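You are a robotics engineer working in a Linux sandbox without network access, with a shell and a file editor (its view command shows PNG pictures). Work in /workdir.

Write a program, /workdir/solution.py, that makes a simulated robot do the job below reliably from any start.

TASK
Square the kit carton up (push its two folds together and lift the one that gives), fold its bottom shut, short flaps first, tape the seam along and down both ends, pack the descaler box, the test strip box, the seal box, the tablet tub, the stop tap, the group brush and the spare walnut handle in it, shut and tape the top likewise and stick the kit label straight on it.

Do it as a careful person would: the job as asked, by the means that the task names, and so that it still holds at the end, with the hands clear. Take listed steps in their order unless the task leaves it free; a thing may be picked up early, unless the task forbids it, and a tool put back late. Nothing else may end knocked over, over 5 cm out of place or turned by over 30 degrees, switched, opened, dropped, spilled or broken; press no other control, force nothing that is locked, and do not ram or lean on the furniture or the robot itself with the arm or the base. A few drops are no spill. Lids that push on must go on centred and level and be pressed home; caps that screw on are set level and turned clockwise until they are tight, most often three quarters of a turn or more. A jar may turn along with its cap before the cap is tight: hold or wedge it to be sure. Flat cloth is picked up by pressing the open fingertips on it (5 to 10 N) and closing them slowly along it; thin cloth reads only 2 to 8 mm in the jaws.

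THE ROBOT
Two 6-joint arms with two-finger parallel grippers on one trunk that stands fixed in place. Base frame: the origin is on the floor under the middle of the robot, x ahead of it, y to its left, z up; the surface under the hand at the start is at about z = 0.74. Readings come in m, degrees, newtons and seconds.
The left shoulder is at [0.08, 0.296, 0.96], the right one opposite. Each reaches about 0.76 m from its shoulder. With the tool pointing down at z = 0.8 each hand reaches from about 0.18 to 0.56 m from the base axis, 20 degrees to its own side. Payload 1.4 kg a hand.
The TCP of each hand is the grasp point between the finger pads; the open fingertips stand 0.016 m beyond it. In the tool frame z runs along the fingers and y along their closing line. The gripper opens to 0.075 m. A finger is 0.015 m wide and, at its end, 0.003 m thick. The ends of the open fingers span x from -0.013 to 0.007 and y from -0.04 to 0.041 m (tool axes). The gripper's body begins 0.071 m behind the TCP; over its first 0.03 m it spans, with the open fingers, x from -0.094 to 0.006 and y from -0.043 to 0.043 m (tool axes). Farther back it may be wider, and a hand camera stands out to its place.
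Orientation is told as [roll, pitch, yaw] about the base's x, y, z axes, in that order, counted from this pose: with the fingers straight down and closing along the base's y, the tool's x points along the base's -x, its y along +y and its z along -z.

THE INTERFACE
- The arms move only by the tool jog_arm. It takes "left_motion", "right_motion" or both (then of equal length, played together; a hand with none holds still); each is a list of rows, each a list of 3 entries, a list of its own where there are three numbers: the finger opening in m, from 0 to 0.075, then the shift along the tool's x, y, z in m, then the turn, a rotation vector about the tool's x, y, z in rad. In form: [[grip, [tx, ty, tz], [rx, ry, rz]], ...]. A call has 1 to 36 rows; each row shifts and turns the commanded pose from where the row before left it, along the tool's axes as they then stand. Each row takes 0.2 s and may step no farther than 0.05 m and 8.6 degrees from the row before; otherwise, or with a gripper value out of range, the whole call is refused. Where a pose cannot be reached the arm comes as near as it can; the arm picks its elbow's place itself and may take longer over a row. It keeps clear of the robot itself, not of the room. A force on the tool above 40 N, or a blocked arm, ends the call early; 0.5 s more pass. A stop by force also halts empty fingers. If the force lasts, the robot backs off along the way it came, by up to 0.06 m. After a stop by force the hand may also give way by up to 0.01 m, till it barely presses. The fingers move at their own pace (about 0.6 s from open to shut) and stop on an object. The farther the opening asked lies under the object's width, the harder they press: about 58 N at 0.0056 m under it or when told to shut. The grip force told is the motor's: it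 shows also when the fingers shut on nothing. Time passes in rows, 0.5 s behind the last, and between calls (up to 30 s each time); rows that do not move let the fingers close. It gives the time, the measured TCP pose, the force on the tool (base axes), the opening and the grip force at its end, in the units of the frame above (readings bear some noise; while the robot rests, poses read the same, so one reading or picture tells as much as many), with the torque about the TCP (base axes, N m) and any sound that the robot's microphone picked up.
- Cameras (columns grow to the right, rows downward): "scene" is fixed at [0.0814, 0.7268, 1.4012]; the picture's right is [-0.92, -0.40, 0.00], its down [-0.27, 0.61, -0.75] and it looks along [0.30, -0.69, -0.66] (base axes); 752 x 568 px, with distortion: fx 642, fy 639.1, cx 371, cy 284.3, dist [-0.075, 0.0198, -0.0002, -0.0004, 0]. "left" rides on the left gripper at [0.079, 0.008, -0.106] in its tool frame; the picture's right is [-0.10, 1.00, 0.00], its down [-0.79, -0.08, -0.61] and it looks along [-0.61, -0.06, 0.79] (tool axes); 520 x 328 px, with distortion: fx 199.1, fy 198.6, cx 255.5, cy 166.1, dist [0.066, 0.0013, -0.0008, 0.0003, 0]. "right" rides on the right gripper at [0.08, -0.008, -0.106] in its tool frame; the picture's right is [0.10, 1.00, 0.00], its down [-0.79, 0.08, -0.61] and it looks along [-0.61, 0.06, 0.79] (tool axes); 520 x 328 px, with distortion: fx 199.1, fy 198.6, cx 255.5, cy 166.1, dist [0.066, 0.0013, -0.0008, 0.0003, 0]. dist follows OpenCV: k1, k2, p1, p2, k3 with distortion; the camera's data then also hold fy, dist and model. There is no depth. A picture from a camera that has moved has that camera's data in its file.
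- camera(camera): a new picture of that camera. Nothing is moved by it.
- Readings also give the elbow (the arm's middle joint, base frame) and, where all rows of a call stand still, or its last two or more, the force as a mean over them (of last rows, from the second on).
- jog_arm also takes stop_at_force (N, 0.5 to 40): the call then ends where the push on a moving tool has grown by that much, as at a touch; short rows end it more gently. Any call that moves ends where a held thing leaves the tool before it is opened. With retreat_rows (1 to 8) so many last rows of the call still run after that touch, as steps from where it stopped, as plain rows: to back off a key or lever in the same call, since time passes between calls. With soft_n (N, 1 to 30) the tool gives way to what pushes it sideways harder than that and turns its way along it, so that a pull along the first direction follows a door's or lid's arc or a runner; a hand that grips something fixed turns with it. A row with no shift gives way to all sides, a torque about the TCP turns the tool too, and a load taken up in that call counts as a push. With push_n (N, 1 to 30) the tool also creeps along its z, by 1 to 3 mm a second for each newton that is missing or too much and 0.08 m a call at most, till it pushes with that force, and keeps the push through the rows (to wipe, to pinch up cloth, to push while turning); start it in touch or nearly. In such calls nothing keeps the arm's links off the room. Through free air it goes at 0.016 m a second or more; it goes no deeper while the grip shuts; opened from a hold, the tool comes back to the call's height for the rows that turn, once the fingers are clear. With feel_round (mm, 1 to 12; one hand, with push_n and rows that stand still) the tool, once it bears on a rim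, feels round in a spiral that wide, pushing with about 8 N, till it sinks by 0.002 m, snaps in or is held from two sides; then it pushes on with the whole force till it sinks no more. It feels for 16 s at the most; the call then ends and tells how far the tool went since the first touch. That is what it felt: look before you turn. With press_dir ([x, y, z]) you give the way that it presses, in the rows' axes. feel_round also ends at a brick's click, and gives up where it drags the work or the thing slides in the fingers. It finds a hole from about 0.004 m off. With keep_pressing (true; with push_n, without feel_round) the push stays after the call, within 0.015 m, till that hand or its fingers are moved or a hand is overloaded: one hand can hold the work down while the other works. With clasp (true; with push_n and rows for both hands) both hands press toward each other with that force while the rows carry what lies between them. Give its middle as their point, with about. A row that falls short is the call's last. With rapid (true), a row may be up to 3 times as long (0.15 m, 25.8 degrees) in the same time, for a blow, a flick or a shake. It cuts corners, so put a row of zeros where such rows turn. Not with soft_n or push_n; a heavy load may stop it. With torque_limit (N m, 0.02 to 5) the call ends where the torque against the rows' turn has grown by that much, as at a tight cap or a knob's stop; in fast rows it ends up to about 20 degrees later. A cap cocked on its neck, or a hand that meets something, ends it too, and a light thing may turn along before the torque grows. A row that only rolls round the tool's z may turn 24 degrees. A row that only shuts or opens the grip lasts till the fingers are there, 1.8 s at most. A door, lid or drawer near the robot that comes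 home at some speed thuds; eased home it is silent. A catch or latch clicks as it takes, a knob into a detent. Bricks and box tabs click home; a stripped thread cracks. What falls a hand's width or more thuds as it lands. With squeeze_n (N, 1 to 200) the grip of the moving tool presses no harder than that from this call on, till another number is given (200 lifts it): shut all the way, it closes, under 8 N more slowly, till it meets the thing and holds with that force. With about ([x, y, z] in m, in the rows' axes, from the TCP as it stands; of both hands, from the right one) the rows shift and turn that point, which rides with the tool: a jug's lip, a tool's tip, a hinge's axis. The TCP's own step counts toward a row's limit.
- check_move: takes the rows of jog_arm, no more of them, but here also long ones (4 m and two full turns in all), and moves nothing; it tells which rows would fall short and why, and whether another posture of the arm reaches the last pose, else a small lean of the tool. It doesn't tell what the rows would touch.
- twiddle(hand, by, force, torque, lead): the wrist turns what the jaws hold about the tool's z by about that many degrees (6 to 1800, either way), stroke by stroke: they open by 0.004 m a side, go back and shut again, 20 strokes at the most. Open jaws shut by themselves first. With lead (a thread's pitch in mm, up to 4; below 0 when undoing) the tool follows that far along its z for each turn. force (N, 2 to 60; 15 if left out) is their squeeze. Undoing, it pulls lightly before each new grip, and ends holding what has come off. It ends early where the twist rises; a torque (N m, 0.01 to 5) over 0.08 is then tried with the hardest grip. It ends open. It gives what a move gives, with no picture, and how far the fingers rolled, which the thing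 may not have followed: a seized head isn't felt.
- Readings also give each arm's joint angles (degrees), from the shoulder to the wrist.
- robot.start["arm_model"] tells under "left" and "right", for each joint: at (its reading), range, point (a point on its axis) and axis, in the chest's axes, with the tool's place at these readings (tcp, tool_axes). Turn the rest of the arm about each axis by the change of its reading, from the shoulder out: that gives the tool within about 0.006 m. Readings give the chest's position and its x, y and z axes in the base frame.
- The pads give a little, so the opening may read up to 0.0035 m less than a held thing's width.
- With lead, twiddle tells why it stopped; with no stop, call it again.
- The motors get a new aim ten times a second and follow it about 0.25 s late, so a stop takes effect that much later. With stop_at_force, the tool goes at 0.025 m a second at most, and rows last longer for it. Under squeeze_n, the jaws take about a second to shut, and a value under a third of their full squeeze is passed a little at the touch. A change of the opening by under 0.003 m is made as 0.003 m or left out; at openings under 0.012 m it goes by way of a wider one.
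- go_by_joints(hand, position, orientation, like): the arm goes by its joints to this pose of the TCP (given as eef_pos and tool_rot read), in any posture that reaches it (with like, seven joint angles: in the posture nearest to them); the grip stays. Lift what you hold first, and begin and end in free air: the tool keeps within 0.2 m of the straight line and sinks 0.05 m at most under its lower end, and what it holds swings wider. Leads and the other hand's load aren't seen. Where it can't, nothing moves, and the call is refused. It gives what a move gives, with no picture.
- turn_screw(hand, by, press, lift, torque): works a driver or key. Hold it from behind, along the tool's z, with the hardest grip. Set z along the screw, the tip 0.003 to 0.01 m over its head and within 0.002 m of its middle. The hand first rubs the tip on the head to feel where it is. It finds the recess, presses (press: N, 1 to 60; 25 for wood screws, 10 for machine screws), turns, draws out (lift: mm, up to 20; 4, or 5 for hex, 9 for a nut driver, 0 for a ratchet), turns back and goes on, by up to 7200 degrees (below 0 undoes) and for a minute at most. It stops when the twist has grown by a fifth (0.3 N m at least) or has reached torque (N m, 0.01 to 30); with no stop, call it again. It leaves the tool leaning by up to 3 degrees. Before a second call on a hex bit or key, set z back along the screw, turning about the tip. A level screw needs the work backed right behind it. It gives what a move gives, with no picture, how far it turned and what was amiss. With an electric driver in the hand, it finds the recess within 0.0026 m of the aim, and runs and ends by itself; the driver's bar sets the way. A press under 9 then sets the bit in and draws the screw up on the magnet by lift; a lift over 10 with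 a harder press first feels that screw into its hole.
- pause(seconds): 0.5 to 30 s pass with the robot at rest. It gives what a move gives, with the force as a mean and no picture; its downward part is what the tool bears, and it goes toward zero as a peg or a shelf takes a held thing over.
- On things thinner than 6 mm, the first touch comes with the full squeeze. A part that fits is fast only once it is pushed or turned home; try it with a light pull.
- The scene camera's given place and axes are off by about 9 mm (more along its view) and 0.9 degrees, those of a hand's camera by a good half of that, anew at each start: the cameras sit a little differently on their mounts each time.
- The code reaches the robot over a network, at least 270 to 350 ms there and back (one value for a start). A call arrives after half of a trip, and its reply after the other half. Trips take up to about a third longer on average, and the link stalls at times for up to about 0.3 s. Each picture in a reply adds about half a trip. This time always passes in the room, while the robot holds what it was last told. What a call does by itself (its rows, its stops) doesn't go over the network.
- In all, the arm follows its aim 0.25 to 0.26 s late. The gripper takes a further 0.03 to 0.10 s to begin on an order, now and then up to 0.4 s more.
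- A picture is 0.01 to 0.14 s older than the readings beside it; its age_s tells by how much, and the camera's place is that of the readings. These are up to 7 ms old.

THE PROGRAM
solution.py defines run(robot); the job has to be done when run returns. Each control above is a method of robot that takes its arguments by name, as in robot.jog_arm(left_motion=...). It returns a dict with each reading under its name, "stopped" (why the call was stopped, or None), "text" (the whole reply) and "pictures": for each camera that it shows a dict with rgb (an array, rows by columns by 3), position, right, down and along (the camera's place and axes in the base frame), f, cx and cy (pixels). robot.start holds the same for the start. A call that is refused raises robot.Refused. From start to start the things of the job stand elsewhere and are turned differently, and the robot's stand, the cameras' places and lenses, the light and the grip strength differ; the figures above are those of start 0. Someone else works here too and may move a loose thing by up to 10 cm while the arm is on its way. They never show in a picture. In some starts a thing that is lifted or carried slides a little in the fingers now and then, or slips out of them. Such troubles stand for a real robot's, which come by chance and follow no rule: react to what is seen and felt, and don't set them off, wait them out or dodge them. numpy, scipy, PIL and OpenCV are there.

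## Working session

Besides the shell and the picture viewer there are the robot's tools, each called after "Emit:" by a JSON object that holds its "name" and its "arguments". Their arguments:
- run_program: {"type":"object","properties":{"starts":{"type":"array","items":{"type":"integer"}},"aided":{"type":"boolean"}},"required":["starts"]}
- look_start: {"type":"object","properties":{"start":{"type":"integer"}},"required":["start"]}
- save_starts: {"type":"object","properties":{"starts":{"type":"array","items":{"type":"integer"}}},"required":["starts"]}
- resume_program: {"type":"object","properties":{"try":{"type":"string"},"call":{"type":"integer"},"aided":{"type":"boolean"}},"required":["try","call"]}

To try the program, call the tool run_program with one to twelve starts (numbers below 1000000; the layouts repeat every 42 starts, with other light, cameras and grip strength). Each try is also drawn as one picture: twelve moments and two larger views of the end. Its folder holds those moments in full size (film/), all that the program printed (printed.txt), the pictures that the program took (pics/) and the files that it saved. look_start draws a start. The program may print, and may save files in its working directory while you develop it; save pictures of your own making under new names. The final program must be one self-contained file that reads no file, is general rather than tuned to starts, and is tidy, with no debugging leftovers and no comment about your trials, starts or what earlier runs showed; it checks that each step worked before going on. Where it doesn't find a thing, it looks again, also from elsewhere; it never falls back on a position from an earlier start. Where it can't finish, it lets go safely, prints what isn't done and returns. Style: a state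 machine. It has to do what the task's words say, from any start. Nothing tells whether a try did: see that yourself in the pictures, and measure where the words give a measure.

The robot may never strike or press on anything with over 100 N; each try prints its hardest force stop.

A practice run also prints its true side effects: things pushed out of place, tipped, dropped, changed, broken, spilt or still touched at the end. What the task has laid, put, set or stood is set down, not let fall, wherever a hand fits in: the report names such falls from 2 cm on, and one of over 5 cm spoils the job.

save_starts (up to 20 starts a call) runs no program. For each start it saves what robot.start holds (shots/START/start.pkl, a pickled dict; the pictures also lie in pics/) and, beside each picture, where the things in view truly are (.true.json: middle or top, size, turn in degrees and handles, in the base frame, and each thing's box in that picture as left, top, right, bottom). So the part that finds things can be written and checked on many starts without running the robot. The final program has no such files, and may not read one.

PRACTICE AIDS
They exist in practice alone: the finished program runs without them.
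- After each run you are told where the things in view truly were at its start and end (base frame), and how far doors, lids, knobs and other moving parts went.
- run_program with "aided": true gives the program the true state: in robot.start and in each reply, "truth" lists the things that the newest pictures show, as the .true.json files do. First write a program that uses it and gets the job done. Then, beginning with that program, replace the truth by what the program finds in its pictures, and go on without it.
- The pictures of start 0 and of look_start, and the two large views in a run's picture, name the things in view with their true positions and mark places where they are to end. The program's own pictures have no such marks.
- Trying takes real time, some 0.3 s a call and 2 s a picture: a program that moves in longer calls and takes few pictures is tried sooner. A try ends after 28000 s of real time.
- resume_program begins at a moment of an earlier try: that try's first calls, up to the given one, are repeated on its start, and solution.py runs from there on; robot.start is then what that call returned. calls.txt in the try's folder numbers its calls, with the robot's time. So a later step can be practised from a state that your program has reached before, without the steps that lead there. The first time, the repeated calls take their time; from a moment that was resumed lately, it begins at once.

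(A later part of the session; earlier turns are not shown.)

```bash
cd /workdir && ls && wc -l src/*.py
```

```text
__pycache__
camlib.py
crop.py
d.sh
dry.py
dry_more.py
ed.py
exp
kin.py
l.sh
lay.py
lg.sh
lib.py
mk.sh
old
pics
recs.py
runs
shots
solution.py
src
start0
tmp
tools_montage.py
tr.py
tr2.py
v.sh
   166 src/camera.py
   182 src/carry.py
   240 src/core.py
   161 src/dev.py
     6 src/devtail.py
   344 src/fold.py
   246 src/job.py
    77 src/label.py
   200 src/motion.py
    85 src/pack.py
   109 src/plan.py
   160 src/survey.py
   171 src/tape.py
   346 src/things.py
  2493 total
```

```bash
cd /workdir && cat src/job.py
```

```text
# ---------------------------------------------------------------- the job, state by state

class Job(Labeller):
    """Each state does a step, checks it and names the next state."""

    def __init__(self, robot):
        super().__init__(robot)
        self.to_do = ["square the carton", "fold and tape the bottom", "pack the items", "tape the top",
                      "stick the label straight on", "put the tape gun back"]
        self.troubles = 0

    def survey(self):
        pictures = self.calibrate()
        carton, agreement = flat_carton(pictures, self.on_the_table)
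        if agreement < 0.8:
            raise Trouble("the carton was not found")
        self.seek(self.leaflet, self.label, self.gun, *self.items, pictures=pictures)
        self.carton, self.gun_home = carton, (self.gun.at, self.gun.yaw)
        self.plan_bench()
        return self.clear

    def plan_bench(self):
        """Chooses where to square the carton, and marks the parts of the table that the work needs."""
        def paths(flat):
            clasps = self.roll_plan(replace(flat, skew=90.0), 0.38)[0][:9:4]
            return {self.left: [pin_pose(flat, 0.005, 0), stop_pose(flat, 0.025)] + [clasp_pose(self.left, *at) for at in clasps],
                    self.right: [fork_pose(flat, skew, 0.01)[0] for skew in (2, 136)] + [clasp_pose(self.right, *at) for at in clasps]}
        places = [Carton(on_table(place), place[2]) for place in
                  product(np.arange(0.39, 0.47, 0.01), np.arange(-0.02, 0.15, 0.02), (-90, -96, -102))]
        fixed = [self.label.block(), self.leaflet.block()]
        places = [flat for flat in places if self.on_the_table(pin_pose(flat, 0.02, 0).tip)
                  and min(distance_to(rim(flat.block()), obstacle).min() for obstacle in fixed) > 0.012]
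        self.bench, _ = self.easiest(places, paths, lambda flat: abs(flat.at[1]) / 8 + abs(flat.at[0] - 0.42) / 8 - (flat.yaw + 90) / 2000,
                                     without=["carton", self.gun, *self.items])
        if self.bench is None:
            raise Trouble("no room to square the carton")
        self.keep_out = [grown(self.carton.block(), 0.02), grown(self.bench.block(), 0.02), block(vec(0.39, 0), 0, (0.19, 0.82, 0.1)),
                         block(self.bench.at - 0.01 * X, 0, (0.14, 0.68, 0.1)), block(vec(0.41, 0), 0, (0.36, 0.4, 0.1))]

    def clear(self):
        self.stow_gun()
        self.put_aside(self.keep_out)
        return self.place_flat

    def stow_gun(self):
        """Lays the tape gun out of the way, turned so that it can be taken up ready for use."""
        gun = self.gun
        ready = lambda at, yaw: self.grasp_ease(self.right, gun, gun_grasp(gun), at, yaw) > 0.02
        if ready(gun.at, gun.yaw) and min(distance_to(outline(gun, gun.at, gun.yaw), zone).min() for zone in self.keep_out) > -0.01:
            return
        places = sorted(self.free_places(gun, np.arange(0.24, 0.46, 0.02), np.arange(-0.68, -0.45, 0.02), range(20, 71, 10), self.keep_out),
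                        key=lambda place: norm(place[0] - gun.at) + abs(place[1] - 40) / 300)
        if not self.carry(self.right, gun, places, lambda: self.plain_gun_grasps(gun.at, gun.yaw), ready):
            raise Trouble("no place for the tape gun")

    def plain_gun_grasps(self, at, yaw):
        grasps = [replace(grasp_of(self.gun, 180, lean, slide=-0.02 * (lean > 0)), gap=0.06) for lean in (-15, -5, -25, 8, 13)]
        return [grasp for grasp in grasps if self.grasp_ease(self.right, self.gun, grasp, at, yaw) > 0.005]

    def place_flat(self):
        self.see_carton(free_skew=True)
        if self.carton.skew < 15 and (norm(self.carton.at - self.bench.at) > 0.017 or abs(self.carton.yaw - self.bench.yaw) > 5):
            self.slide(self.bench)
            return self.place_flat
        return self.loosen if self.carton.skew < 15 else self.square

    def loosen(self):
        if not self.break_open():
            return self.place_flat
        self.see_carton(replace(self.carton, skew=10.0), free_skew=True)
        return self.square

    def square(self):
        self.push_square()
        self.see_carton(*(replace(self.carton, skew=skew) for skew in (92.0, 50.0, 8.0)), free_skew=True)
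        return self.stand_up if self.carton.skew > 75 else self.place_flat

    def stand_up(self):
        self.roll()
        self.see_carton(free_skew=True)
        return self.fold_short_flaps

    def spots(self, azimuths):
        near = self.edges[0][0] + 0.105
        spots = [replace(self.carton.moved(x, y, azimuth - 180.0), skew=90.0)
                 for x, y, azimuth in product(np.arange(0.36, 0.48, 0.01), np.arange(-0.04, 0.05, 0.02), azimuths) if x > near]
        others = [thing.block() for thing in self.standing_about()]
        return [spot for spot in spots if min(distance_to(rim(block(spot.at, spot.yaw, (0.25, 0.18, 0))), other).min() for other in others) > 0.015]

    def fold_short_flaps(self):
        def paths(carton):
            return self.each(lambda hand: [short_pinch(hand, carton, 0.04)] + [short_push(hand, carton, fold) for fold in (0, 90, 135)] + [astride(hand, carton, depth, 0.06) for depth in (-0.08, 0.0)])
        self.steer(self.easiest(self.spots(range(105, 131, 5)), paths, lambda carton: -carton.yaw / 1000 - 0.05, without=["carton"])[0])
        self.see_carton(free_skew=not self.carton.shut)
        self.fold_short()
        return self.crease_short_flaps

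    def crease_short_flaps(self):
        self.see_carton(replace(self.carton, skew=90.0))
        self.crease_short()
        return self.bend_long_flaps

    def bend_long_flaps(self):
        """Bends the far long flap, then the near one. One that springs right back has met a short flap."""
        def pinches(carton):
            return {self.left: [long_pinch(carton, side, fold, depth) for side in (1, -1) for fold, depth in ((0, -0.03), (50, 0.03), (27, -0.035))]}
        self.see_carton(free_folds=True)
        spots = self.spots(range(120, 151, 5))
        if self.carton.folds[2] < 15:
            self.bend_long(-1, 48, self.easiest(spots, pinches, lambda carton: norm(carton.at - self.carton.at) / 10, without=["carton"])[0])
            self.see_carton(free_folds=True)
        if self.carton.folds[2] < 15:
            return self.crease_short_flaps
        self.bend_long(1, 52, self.taping_spot(spots))
        return self.press_long_flaps

    def press_long_flaps(self):
        self.see_carton(free_folds=True)
        if min(self.carton.folds[::2]) > 38:
            return self.take_gun
        self.press_long()
        return self.press_long_flaps

    def take_gun(self):
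        return self.tape_seam if self.take_up(self.right, self.gun, gun_grasp(self.gun)) else self.take_gun

    def tape_seam(self):
        self.draw_tape()
        return self.lay_gun

    def lay_gun(self):
        self.park(self.left)
        self.set_down(self.right, *self.right.taken_from)
        return self.check_tape

    def check_tape(self):
        pictures = self.see_carton(*(replace(self.carton, folds=(fold, 90.0) * 2) for fold in (90.0, 50.0)))
        if self.carton.folds[0] < 90 or not self.tape_holds(pictures):
            return self.take_gun
        self.done("tape the top" if self.carton.shut else "fold and tape the bottom")
        return self.face_carton if self.carton.shut else self.turn_over

    def turn_over(self):
        def paths(carton):
            return self.each(lambda hand: [clasp_pose(hand, *at) for at in self.roll_plan(carton, 0.38)[0][:13:4]])
        carton = self.carton
        if carton.standing and carton.shut:
            return self.pack
        if self.ease(paths(carton), ["carton"]) < 0.005:
            self.slide(self.easiest(self.spots([90]), paths, lambda spot: norm(spot.at - carton.at) / 10, without=["carton"])[0])
        else:
            self.roll()
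        self.see_carton()
        return self.turn_over

    def pack(self):
        thing = next((thing for name in SLOTS for thing in self.standing_about() if thing.name == name), None)
        if thing is None:
            return self.fold_short_flaps
        self.put_in(thing)
        return self.pack

    def face_carton(self):
        """Turns the shut carton so that the right hand can lay the label along it."""
        def paths(carton):
            return {self.left: [wiping_pose(carton, -0.05, 0.0)] * 2, self.right: [laying_pose(carton, height) for height in (0.01, 0.12)]}
        if self.ease(paths(self.carton), ["carton"]) > 0.02:
            return self.take_label
        self.slide(self.easiest(self.spots([85]), paths, lambda spot: norm(spot.at - self.carton.at) / 10, without=["carton"])[0])
        self.see_carton()
        return self.face_carton

    def take_label(self):
        self.park(self.left)
        self.look_for(self.right, self.label)
        self.peel_label()
        return self.stick_label

    def stick_label(self):
        self.lay_label()
        self.wipe_label()
        return self.check_label

    def check_label(self):
        values, agreement = self.label_fit(self.see_carton())
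        print('label', values, agreement, self.carton.yaw)
        if agreement < 0.5:
            return self.take_label
        if abs(wrap(values[2] - self.carton.yaw - 90)) < 5:
            self.done("stick the label straight on")
        return self.return_gun

    def return_gun(self):
        gun, (at, yaw) = self.gun, self.gun_home
        if norm(gun.at - at) > 0.025 or abs(wrap(gun.yaw - yaw)) > 15:
            places = [(at + vec(x, y, 0), yaw) for x, y in ((0, 0), (0, -0.015), (0.015, 0), (-0.015, 0), (0, 0.015))]
            if not self.carry(self.right, gun, places, lambda: self.plain_gun_grasps(gun.at, gun.yaw)):
                raise Trouble("no way to put the tape gun back")
            self.look_for(self.right, gun)
            return self.return_gun
        self.done("put the tape gun back")
        return self.withdraw

    def withdraw(self):
        self.park(self.left, self.right)
        return None

    def recover(self):
        """Frees the hands after a step has gone wrong, finds what was lost and takes the step up again."""
        lost = []
        for hand in self.hands.values():
            hand.restart()
            if hand.holds and not hand.holds[0].fills(hand.gap):
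                lost.append(hand.holds[0])
                hand.holds, hand.held, hand.load = None, NO_BALLS, (0.0, np.zeros(3))
            if not hand.holds:
                self.set_grip(hand, min(hand.gap + 0.02, OPEN))
            if self.room(hand, hand.q)[0] < 0.02:
                self.move(hand, hand.aim.ahead(-0.03) + 0.03 * Z, step=0.01)
        for hand in self.hands.values():
            if hand.holds:
                self.set_down(hand, *hand.taken_from)
        self.seek(*lost)
        if self.carton is not None:
            self.see_carton(free_skew=not self.carton.shut)
        return self.interrupted

    def done(self, part):
        self.to_do = [other for other in self.to_do if other != part]

    def step(self, state):
        try:
            return state()
        except (Trouble, self.robot.Refused) as trouble:
            print(f"Trouble in {state.__name__}: {trouble}")
            self.troubles += 1
            if state != self.recover:
                self.interrupted = state
            return self.recover


def rim(obstacle):
    """Points round a block's foot."""
    middle, axes, half = obstacle
    line = np.linspace(-1, 1, 30)
    return middle + np.array([point for k in line for point in ((k, -1, 0), (k, 1, 0), (-1, k, 0), (1, k, 0))]) * half @ axes.T
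```

```bash
cd /workdir && cat src/core.py src/plan.py
```

```text
import re
from dataclasses import dataclass, replace
from itertools import product

import cv2
import numpy as np
from scipy import sparse
from scipy.optimize import least_squares
from scipy.spatial.transform import Rotation as Rot

# ---------------------------------------------------------------- geometry

X, Y, Z = np.eye(3)
DOWN = np.diag([-1.0, 1.0, -1.0])
HANDS = ("left", "right")
SIDE = {"left": 1.0, "right": -1.0}
OTHER = {"left": "right", "right": "left"}
TABLE = 0.74
FINGERTIP = 0.016
OPEN = 0.075


class Trouble(Exception):
    """A step did not work."""


def vec(*a):
    return np.array(a, float)


def norm(v, **options):
    return np.linalg.norm(v, axis=-1, **options)


def unit(v):
    return np.asarray(v, float) / norm(v, keepdims=True)


def sin(degrees):
    return np.sin(np.radians(degrees))


def cos(degrees):
    return np.cos(np.radians(degrees))


def turn(axis, degrees):
    return Rot.from_rotvec(unit(axis) * np.radians(degrees)).as_matrix()


def rotvec(R):
    return Rot.from_matrix(R).as_rotvec()


def angle_between(Ra, Rb):
    return np.degrees(norm(rotvec(Ra.T @ Rb)))


def wrap(degrees, period=360.0):
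    return (degrees + period / 2) % period - period / 2


def heading(degrees):
    return vec(cos(degrees), sin(degrees), 0)


def bearing(v):
    return np.degrees(np.arctan2(v[1], v[0]))


def on_table(p, height=0.0):
    return vec(p[0], p[1], TABLE + height)


def tool_axes(z, x):
    """Tool frame with the fingers along z and its x as near to the given x as can be."""
    z = unit(z)
    x = unit(x - np.dot(x, z) * z)
    return np.column_stack([x, np.cross(z, x), z])


@dataclass(frozen=True, eq=False)
class Pose:
    """A place and axes for the TCP, with the finger opening (None: as it is) and the wrench that the
    hand is to exert there (force, and torque about the TCP)."""
    p: np.ndarray
    R: np.ndarray
    grip: float = None
    wrench: np.ndarray = 0.0

    def __add__(self, shift):
        return replace(self, p=self.p + shift)

    def __sub__(self, shift):
        return self + -shift

    def ahead(self, distance):
        return self + distance * self.R[:, 2]

    def opened(self, gap):
        return replace(self, grip=gap)

    def pushing(self, force, at=None):
        at = self.tip if at is None else at
        return replace(self, wrench=self.wrench + np.r_[force, np.cross(at - self.p, force)])

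    def slack(self):
        return Pose(self.p, self.R)

    @property
    def tip(self):
        return self.p + FINGERTIP * self.R[:, 2]


def tip_at(tip, R):
    return Pose(tip - FINGERTIP * R[:, 2], R)


def line(a, b, step=0.03, turn_step=7.0, count=None):
    """Poses from a (left out) to b on a straight line."""
    rv = rotvec(a.R.T @ b.R)
    n = count or int(np.ceil(max(norm(b.p - a.p) / step, np.degrees(norm(rv)) / turn_step, 1)))
    return [Pose(a.p + k * (b.p - a.p), a.R @ Rot.from_rotvec(k * rv).as_matrix(), b.grip,
                 a.wrench + k * (b.wrench - a.wrench)) for k in np.arange(1, n + 1) / n]


# ---------------------------------------------------------------- arm kinematics

UPPER, FORE, FORE_BEND, LINK = 0.264, np.hypot(0.245, 0.06), np.arctan2(0.06, 0.245), 0.0743
WRIST_TO_TCP = vec(0.044, 0, 0.166)
LOW, HIGH = vec(-148, -88, 24, -88, 2, -118), vec(173, 118, 175, 88, 178, 118)
STIFFNESS = np.radians(vec(80, 80, 80, 10, 10, 10))     # of the motors, N m per degree
GIVE = vec(0, 0.055, 0.02, 0.35, 1.05, 0.8)             # behind the motors, degrees per N m
FRICTION = vec(0.11, 0.31, 0.25, 0.35, 0.25, 0.2)       # degrees that a joint stays behind


class Arm:
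    """Kinematics of an arm as drawn. Joint angles are in degrees, one set or rows of them."""

    def __init__(self, hand):
        self.side = SIDE[hand]
        self.base = vec(0.06, 0.3 * self.side, 0.96)

    def chain(self, q):
        """The TCP's place and axes, and a point on each joint's axis with that axis."""
        s = self.side
        a = np.radians(q).T[..., None]
        out = np.cos(a[0]) * X - s * np.sin(a[0]) * Y
        normal = s * np.sin(a[0]) * X + np.cos(a[0]) * Y
        way = lambda t: np.sin(t) * out + np.cos(t) * Z
        shoulder = self.base + 0.02 * out
        elbow = shoulder + UPPER * way(a[1])
        knuckle = elbow + FORE * way(a[1] + a[2] - FORE_BEND)
        pitch = a[1] + a[2] + a[3]
        link, x0 = way(pitch), way(pitch + np.pi / 2)
        wrist = knuckle + LINK * link
        swing = s * (a[4] - np.pi / 2)
        z = np.cos(swing) * link + np.sin(swing) * normal
        y0 = np.cos(swing) * normal - np.sin(swing) * link
        x = np.cos(a[5]) * x0 - s * np.sin(a[5]) * y0
        y = np.cos(a[5]) * y0 + s * np.sin(a[5]) * x0
        R = np.stack([x, y, z], -1)
        points = np.stack([self.base + 0 * out, shoulder, elbow, knuckle, wrist, wrist], -2)
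        axes = np.stack([0 * out - s * Z, normal, normal, normal, -s * x0, -s * z], -2)
        return wrist + R @ WRIST_TO_TCP, R, points, axes

    def forward(self, q):
        return Pose(*self.chain(q)[:2])

    def inverse(self, pose):
        """Joint angles for a pose, limits not heeded; None beyond the arm's length."""
        s, R = self.side, pose.R
        w = pose.p - R @ WRIST_TO_TCP - self.base
        out = heading(bearing(w))
        z = R[:, 2]
        swing = np.arcsin(np.clip(z[1] * out[0] - z[0] * out[1], -1, 1))
        pitch = np.arctan2(z @ out, z[2]) % (2 * np.pi)
        r = w @ out - 0.02 - LINK * np.sin(pitch)
        h = w[2] - LINK * np.cos(pitch)
        c = (r * r + h * h - UPPER ** 2 - FORE ** 2) / (2 * UPPER * FORE)
        if abs(c) > 1:
            return None
        bend = np.arccos(c)
        lift = np.arctan2(r, h) - np.arctan2(FORE * np.sin(bend), UPPER + FORE * np.cos(bend))
        elbow = bend + FORE_BEND
        x0 = np.cos(pitch) * out - np.sin(pitch) * Z
        roll = np.arctan2(s * (R[:, 1] @ x0), R[:, 0] @ x0)
        return vec(-s * bearing(w), np.degrees(lift), np.degrees(elbow), wrap(np.degrees(pitch - lift - elbow)),
                   90 + s * np.degrees(swing), np.degrees(roll))

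    def jacobian(self, q):
        """Shift of the TCP and turn of the tool per radian, a row for each joint."""
        p, _, points, axes = self.chain(q)
        return np.hstack([np.cross(axes, p - points), axes])

    def weight(self, q):
        """The torque of the arm's own weight on each joint."""
        p, R, points, axes = Arm.chain(self, q)
        middles = np.stack([points[..., 1:3, :].mean(-2), points[..., 2:4, :].mean(-2), points[..., 3, :],
                            points[..., 4, :], p + R @ vec(-0.035, 0, -0.11)], -2)
        borne = np.triu(np.ones((6, 6)))[:, 1:] * vec(11.8, 8.3, 4.4, 3.4, 8.8)
        levers = borne @ middles - borne.sum(1)[:, None] * points
        return axes[..., 1] * levers[..., 0] - axes[..., 0] * levers[..., 1]


class TrueArm(Arm):
    """The arm as it really moves for given motor angles: its joints are offset and sag, its foot is shifted."""

    def __init__(self, hand, offset=0.0, shift=0.0):
        super().__init__(hand)
        self.base = self.base + shift
        self.offset = offset

    def chain(self, q):
        return super().chain(q + self.offset + GIVE * self.weight(q))

    def inverse(self, pose):
        q = super().inverse(pose)
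        return None if q is None else q - self.offset - GIVE * self.weight(q - self.offset)

    def reach(self, pose):
        """Degrees left to the nearest joint limit or to the stretched arm; below 0 when out of reach."""
        q = self.inverse(pose)
        return -50.0 if q is None else min((q - LOW).min(), (HIGH - q).min())

    def solve(self, pose):
        """Motor angles for the pose or for the nearest one allowed; the place counts more than the turn."""
        q, inward = self.inverse(pose), pose
        if q is not None and (q > LOW + 1).all() and (q < HIGH - 1).all():
            return q
        while q is None:
            inward = inward + 0.02 * unit(self.base - inward.p + pose.R @ WRIST_TO_TCP)
            q = self.inverse(inward)

        def miss(q):
            got = self.forward(q)
            return np.r_[(got.p - pose.p) * 10, rotvec(got.R @ pose.R.T)]
        return least_squares(miss, np.clip(q, LOW + 1.01, HIGH - 1.01), bounds=(LOW + 1, HIGH - 1), xtol=1e-5).x


# ---------------------------------------------------------------- ways through free air

FINGER_BALLS = np.array([[-0.003, 0.002, 0.009, 0.008], [-0.008, 0.005, -0.008, 0.013], [-0.018, 0.007, -0.03, 0.02],
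                         [-0.02, 0.004, -0.055, 0.024], [-0.055, 0.004, -0.058, 0.024]])
HAND_BALLS = np.array([[-0.044 + x, y, -0.087, 0.03] for x in (-0.027, 0.027) for y in (-0.02, 0.02)]
                      + [[-0.044, 0, -0.125, 0.038], [0.085, 0, -0.112, 0.024], [0.045, 0, -0.122, 0.014],
                         [0.012, 0, -0.132, 0.016]])
LINK_RADII = vec(0.045, 0.045, 0.045, 0.055, 0.055, 0.05, 0.045, 0.045, 0.042, 0.042)
NO_BALLS = np.zeros((0, 4))
JOINT_LEVERS = np.radians(vec(0.4, 0.4, 0.35, 0.25, 0.2, 0.12))


def hand_balls(gap, held=NO_BALLS):
    """The hand and what it holds as balls (x, y, z, radius) in the tool's axes."""
    finger = FINGER_BALLS + [0, gap / 2, 0, 0]
    return np.vstack([finger, finger * [1, -1, 1, 1], HAND_BALLS, held])


def arm_balls(arm, q, tool):
    """Middles (one set for each row of joint angles) and radii of the balls that cover an arm."""
    p, R, points, axes = arm.chain(np.atleast_2d(q))
    shoulder, elbow, knuckle, wrist = points[:, 1:5].transpose(1, 0, 2)
    links = [shoulder + k * (elbow - shoulder) for k in (0.3, 0.53, 0.77, 1)]
    links += [elbow + k * (knuckle - elbow) for k in (0.25, 0.5, 0.75, 1)]
    links += [wrist, wrist + 0.05 * arm.side * axes[:, 4]]
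    middles = np.concatenate([np.stack(links, 1), p[:, None] + tool[:, :3] @ R.transpose(0, 2, 1)], 1)
    return middles, np.r_[LINK_RADII, tool[:, 3]]


def block(middle, yaw, size):
    """An upright obstacle that stands on the table, as its foot's middle, its axes and half its extent."""
    return on_table(middle), turn(Z, yaw), vec(size[0] / 2, size[1] / 2, size[2])


def grown(obstacle, by):
    return obstacle[0], obstacle[1], obstacle[2] + by


STAND = [(vec(0, 0, 0.872), np.eye(3), vec(0.16, 0.45, 0.018)), (vec(0, 0, 0.7), np.eye(3), vec(0.11, 0.4, 0.16)),
         (vec(0, 0, 1.0), np.eye(3), vec(0.035, 0.035, 0.6))]


def distance_to(points, obstacle):
    middle, axes, half = obstacle
    d = np.abs((points - middle) @ axes) - half
    return norm(np.maximum(d, 0)) + np.minimum(d.max(-1), 0)


def blocked(eye, rays, obstacle):
    """Which of these rays from a point meet the obstacle."""
    middle, axes, half = obstacle
    ends = (np.array([-half, half]) - (eye - middle) @ axes).reshape((2,) + (1,) * (rays.ndim - 1) + (3,)) / (rays @ axes + 1e-9)
    return np.maximum(ends.min(0).max(-1), 0) < ends.max(0).min(-1)


def clearance(middles, radii, blocks, balls=None, low=False, sunk=0.0):
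    """For each set of balls, the least distance to the table, the blocks and the other arm's balls.
    With `low`, the fingers' ends may touch the table, which counts as `sunk` lower."""
    least = middles[..., 2] - TABLE + sunk + 0.04 * low * (radii < 0.015)
    for obstacle in blocks:
        least = np.minimum(least, distance_to(middles, obstacle))
    if balls is not None:
        others, sizes = balls
        squares = ((middles ** 2).sum(-1)[..., None] + (others ** 2).sum(-1)[..., None, :]
                   - 2 * middles @ others.swapaxes(-1, -2))
        least = np.minimum(least, (np.sqrt(np.maximum(squares, 0)) - sizes).min(-1))
    return (least - radii).min(-1)


def joint_distance(qa, qb):
    return norm((qb - qa) * JOINT_LEVERS)


def find_way(qa, qb, room, margin=0.025):
    """Corners of a way in joint space on which room(q) keeps the margin (less near ends that do not have it)."""
    ends = room(np.array([qa, qb]))

    def shortfall(corners):
        q = np.vstack([np.linspace(a, b, int(joint_distance(a, b) / 0.015) + 2) for a, b in zip(corners, corners[1:])])
        asked = np.minimum(margin, np.minimum(ends[0] - 0.003 + 0.1 * joint_distance(q, qa),
                                              ends[1] - 0.003 + 0.1 * joint_distance(q, qb)))
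        return np.maximum(asked - room(q), 0).sum()

    def cost(via):
        corners = [qa, *via, qb]
        return 200 * shortfall(corners) + sum(joint_distance(a, b) for a, b in zip(corners, corners[1:]))

    if shortfall([qa, qb]) == 0:
        return [qa, qb]
    chance = np.random.default_rng(0)
    allowed = lambda q: np.clip(q, LOW + 4, HIGH - 4)
    best = None
    for count, spread in ((1, 20), (2, 20), (2, 35), (3, 30), (3, 45), (4, 45)):
        straight = np.linspace(qa, qb, count + 2)[1:-1]
        via = min((allowed(straight + chance.normal(0, spread, 6) + chance.normal(0, spread / 2, (count, 6)))
                   for _ in range(50)), key=cost)
        least = cost(via)
        for size in np.geomspace(15, 3, 130):
            other = allowed(via + chance.normal(0, size, via.shape) * (chance.random(via.shape) < 0.4))
            price = cost(other)
            if price < least:
                least, via = price, other
        if best is None or least < best[0]:
            best = least, [qa, *via, qb]
        if shortfall(best[1]) < 0.003:
            break
    return best[1] if shortfall(best[1]) < 0.04 else None
```

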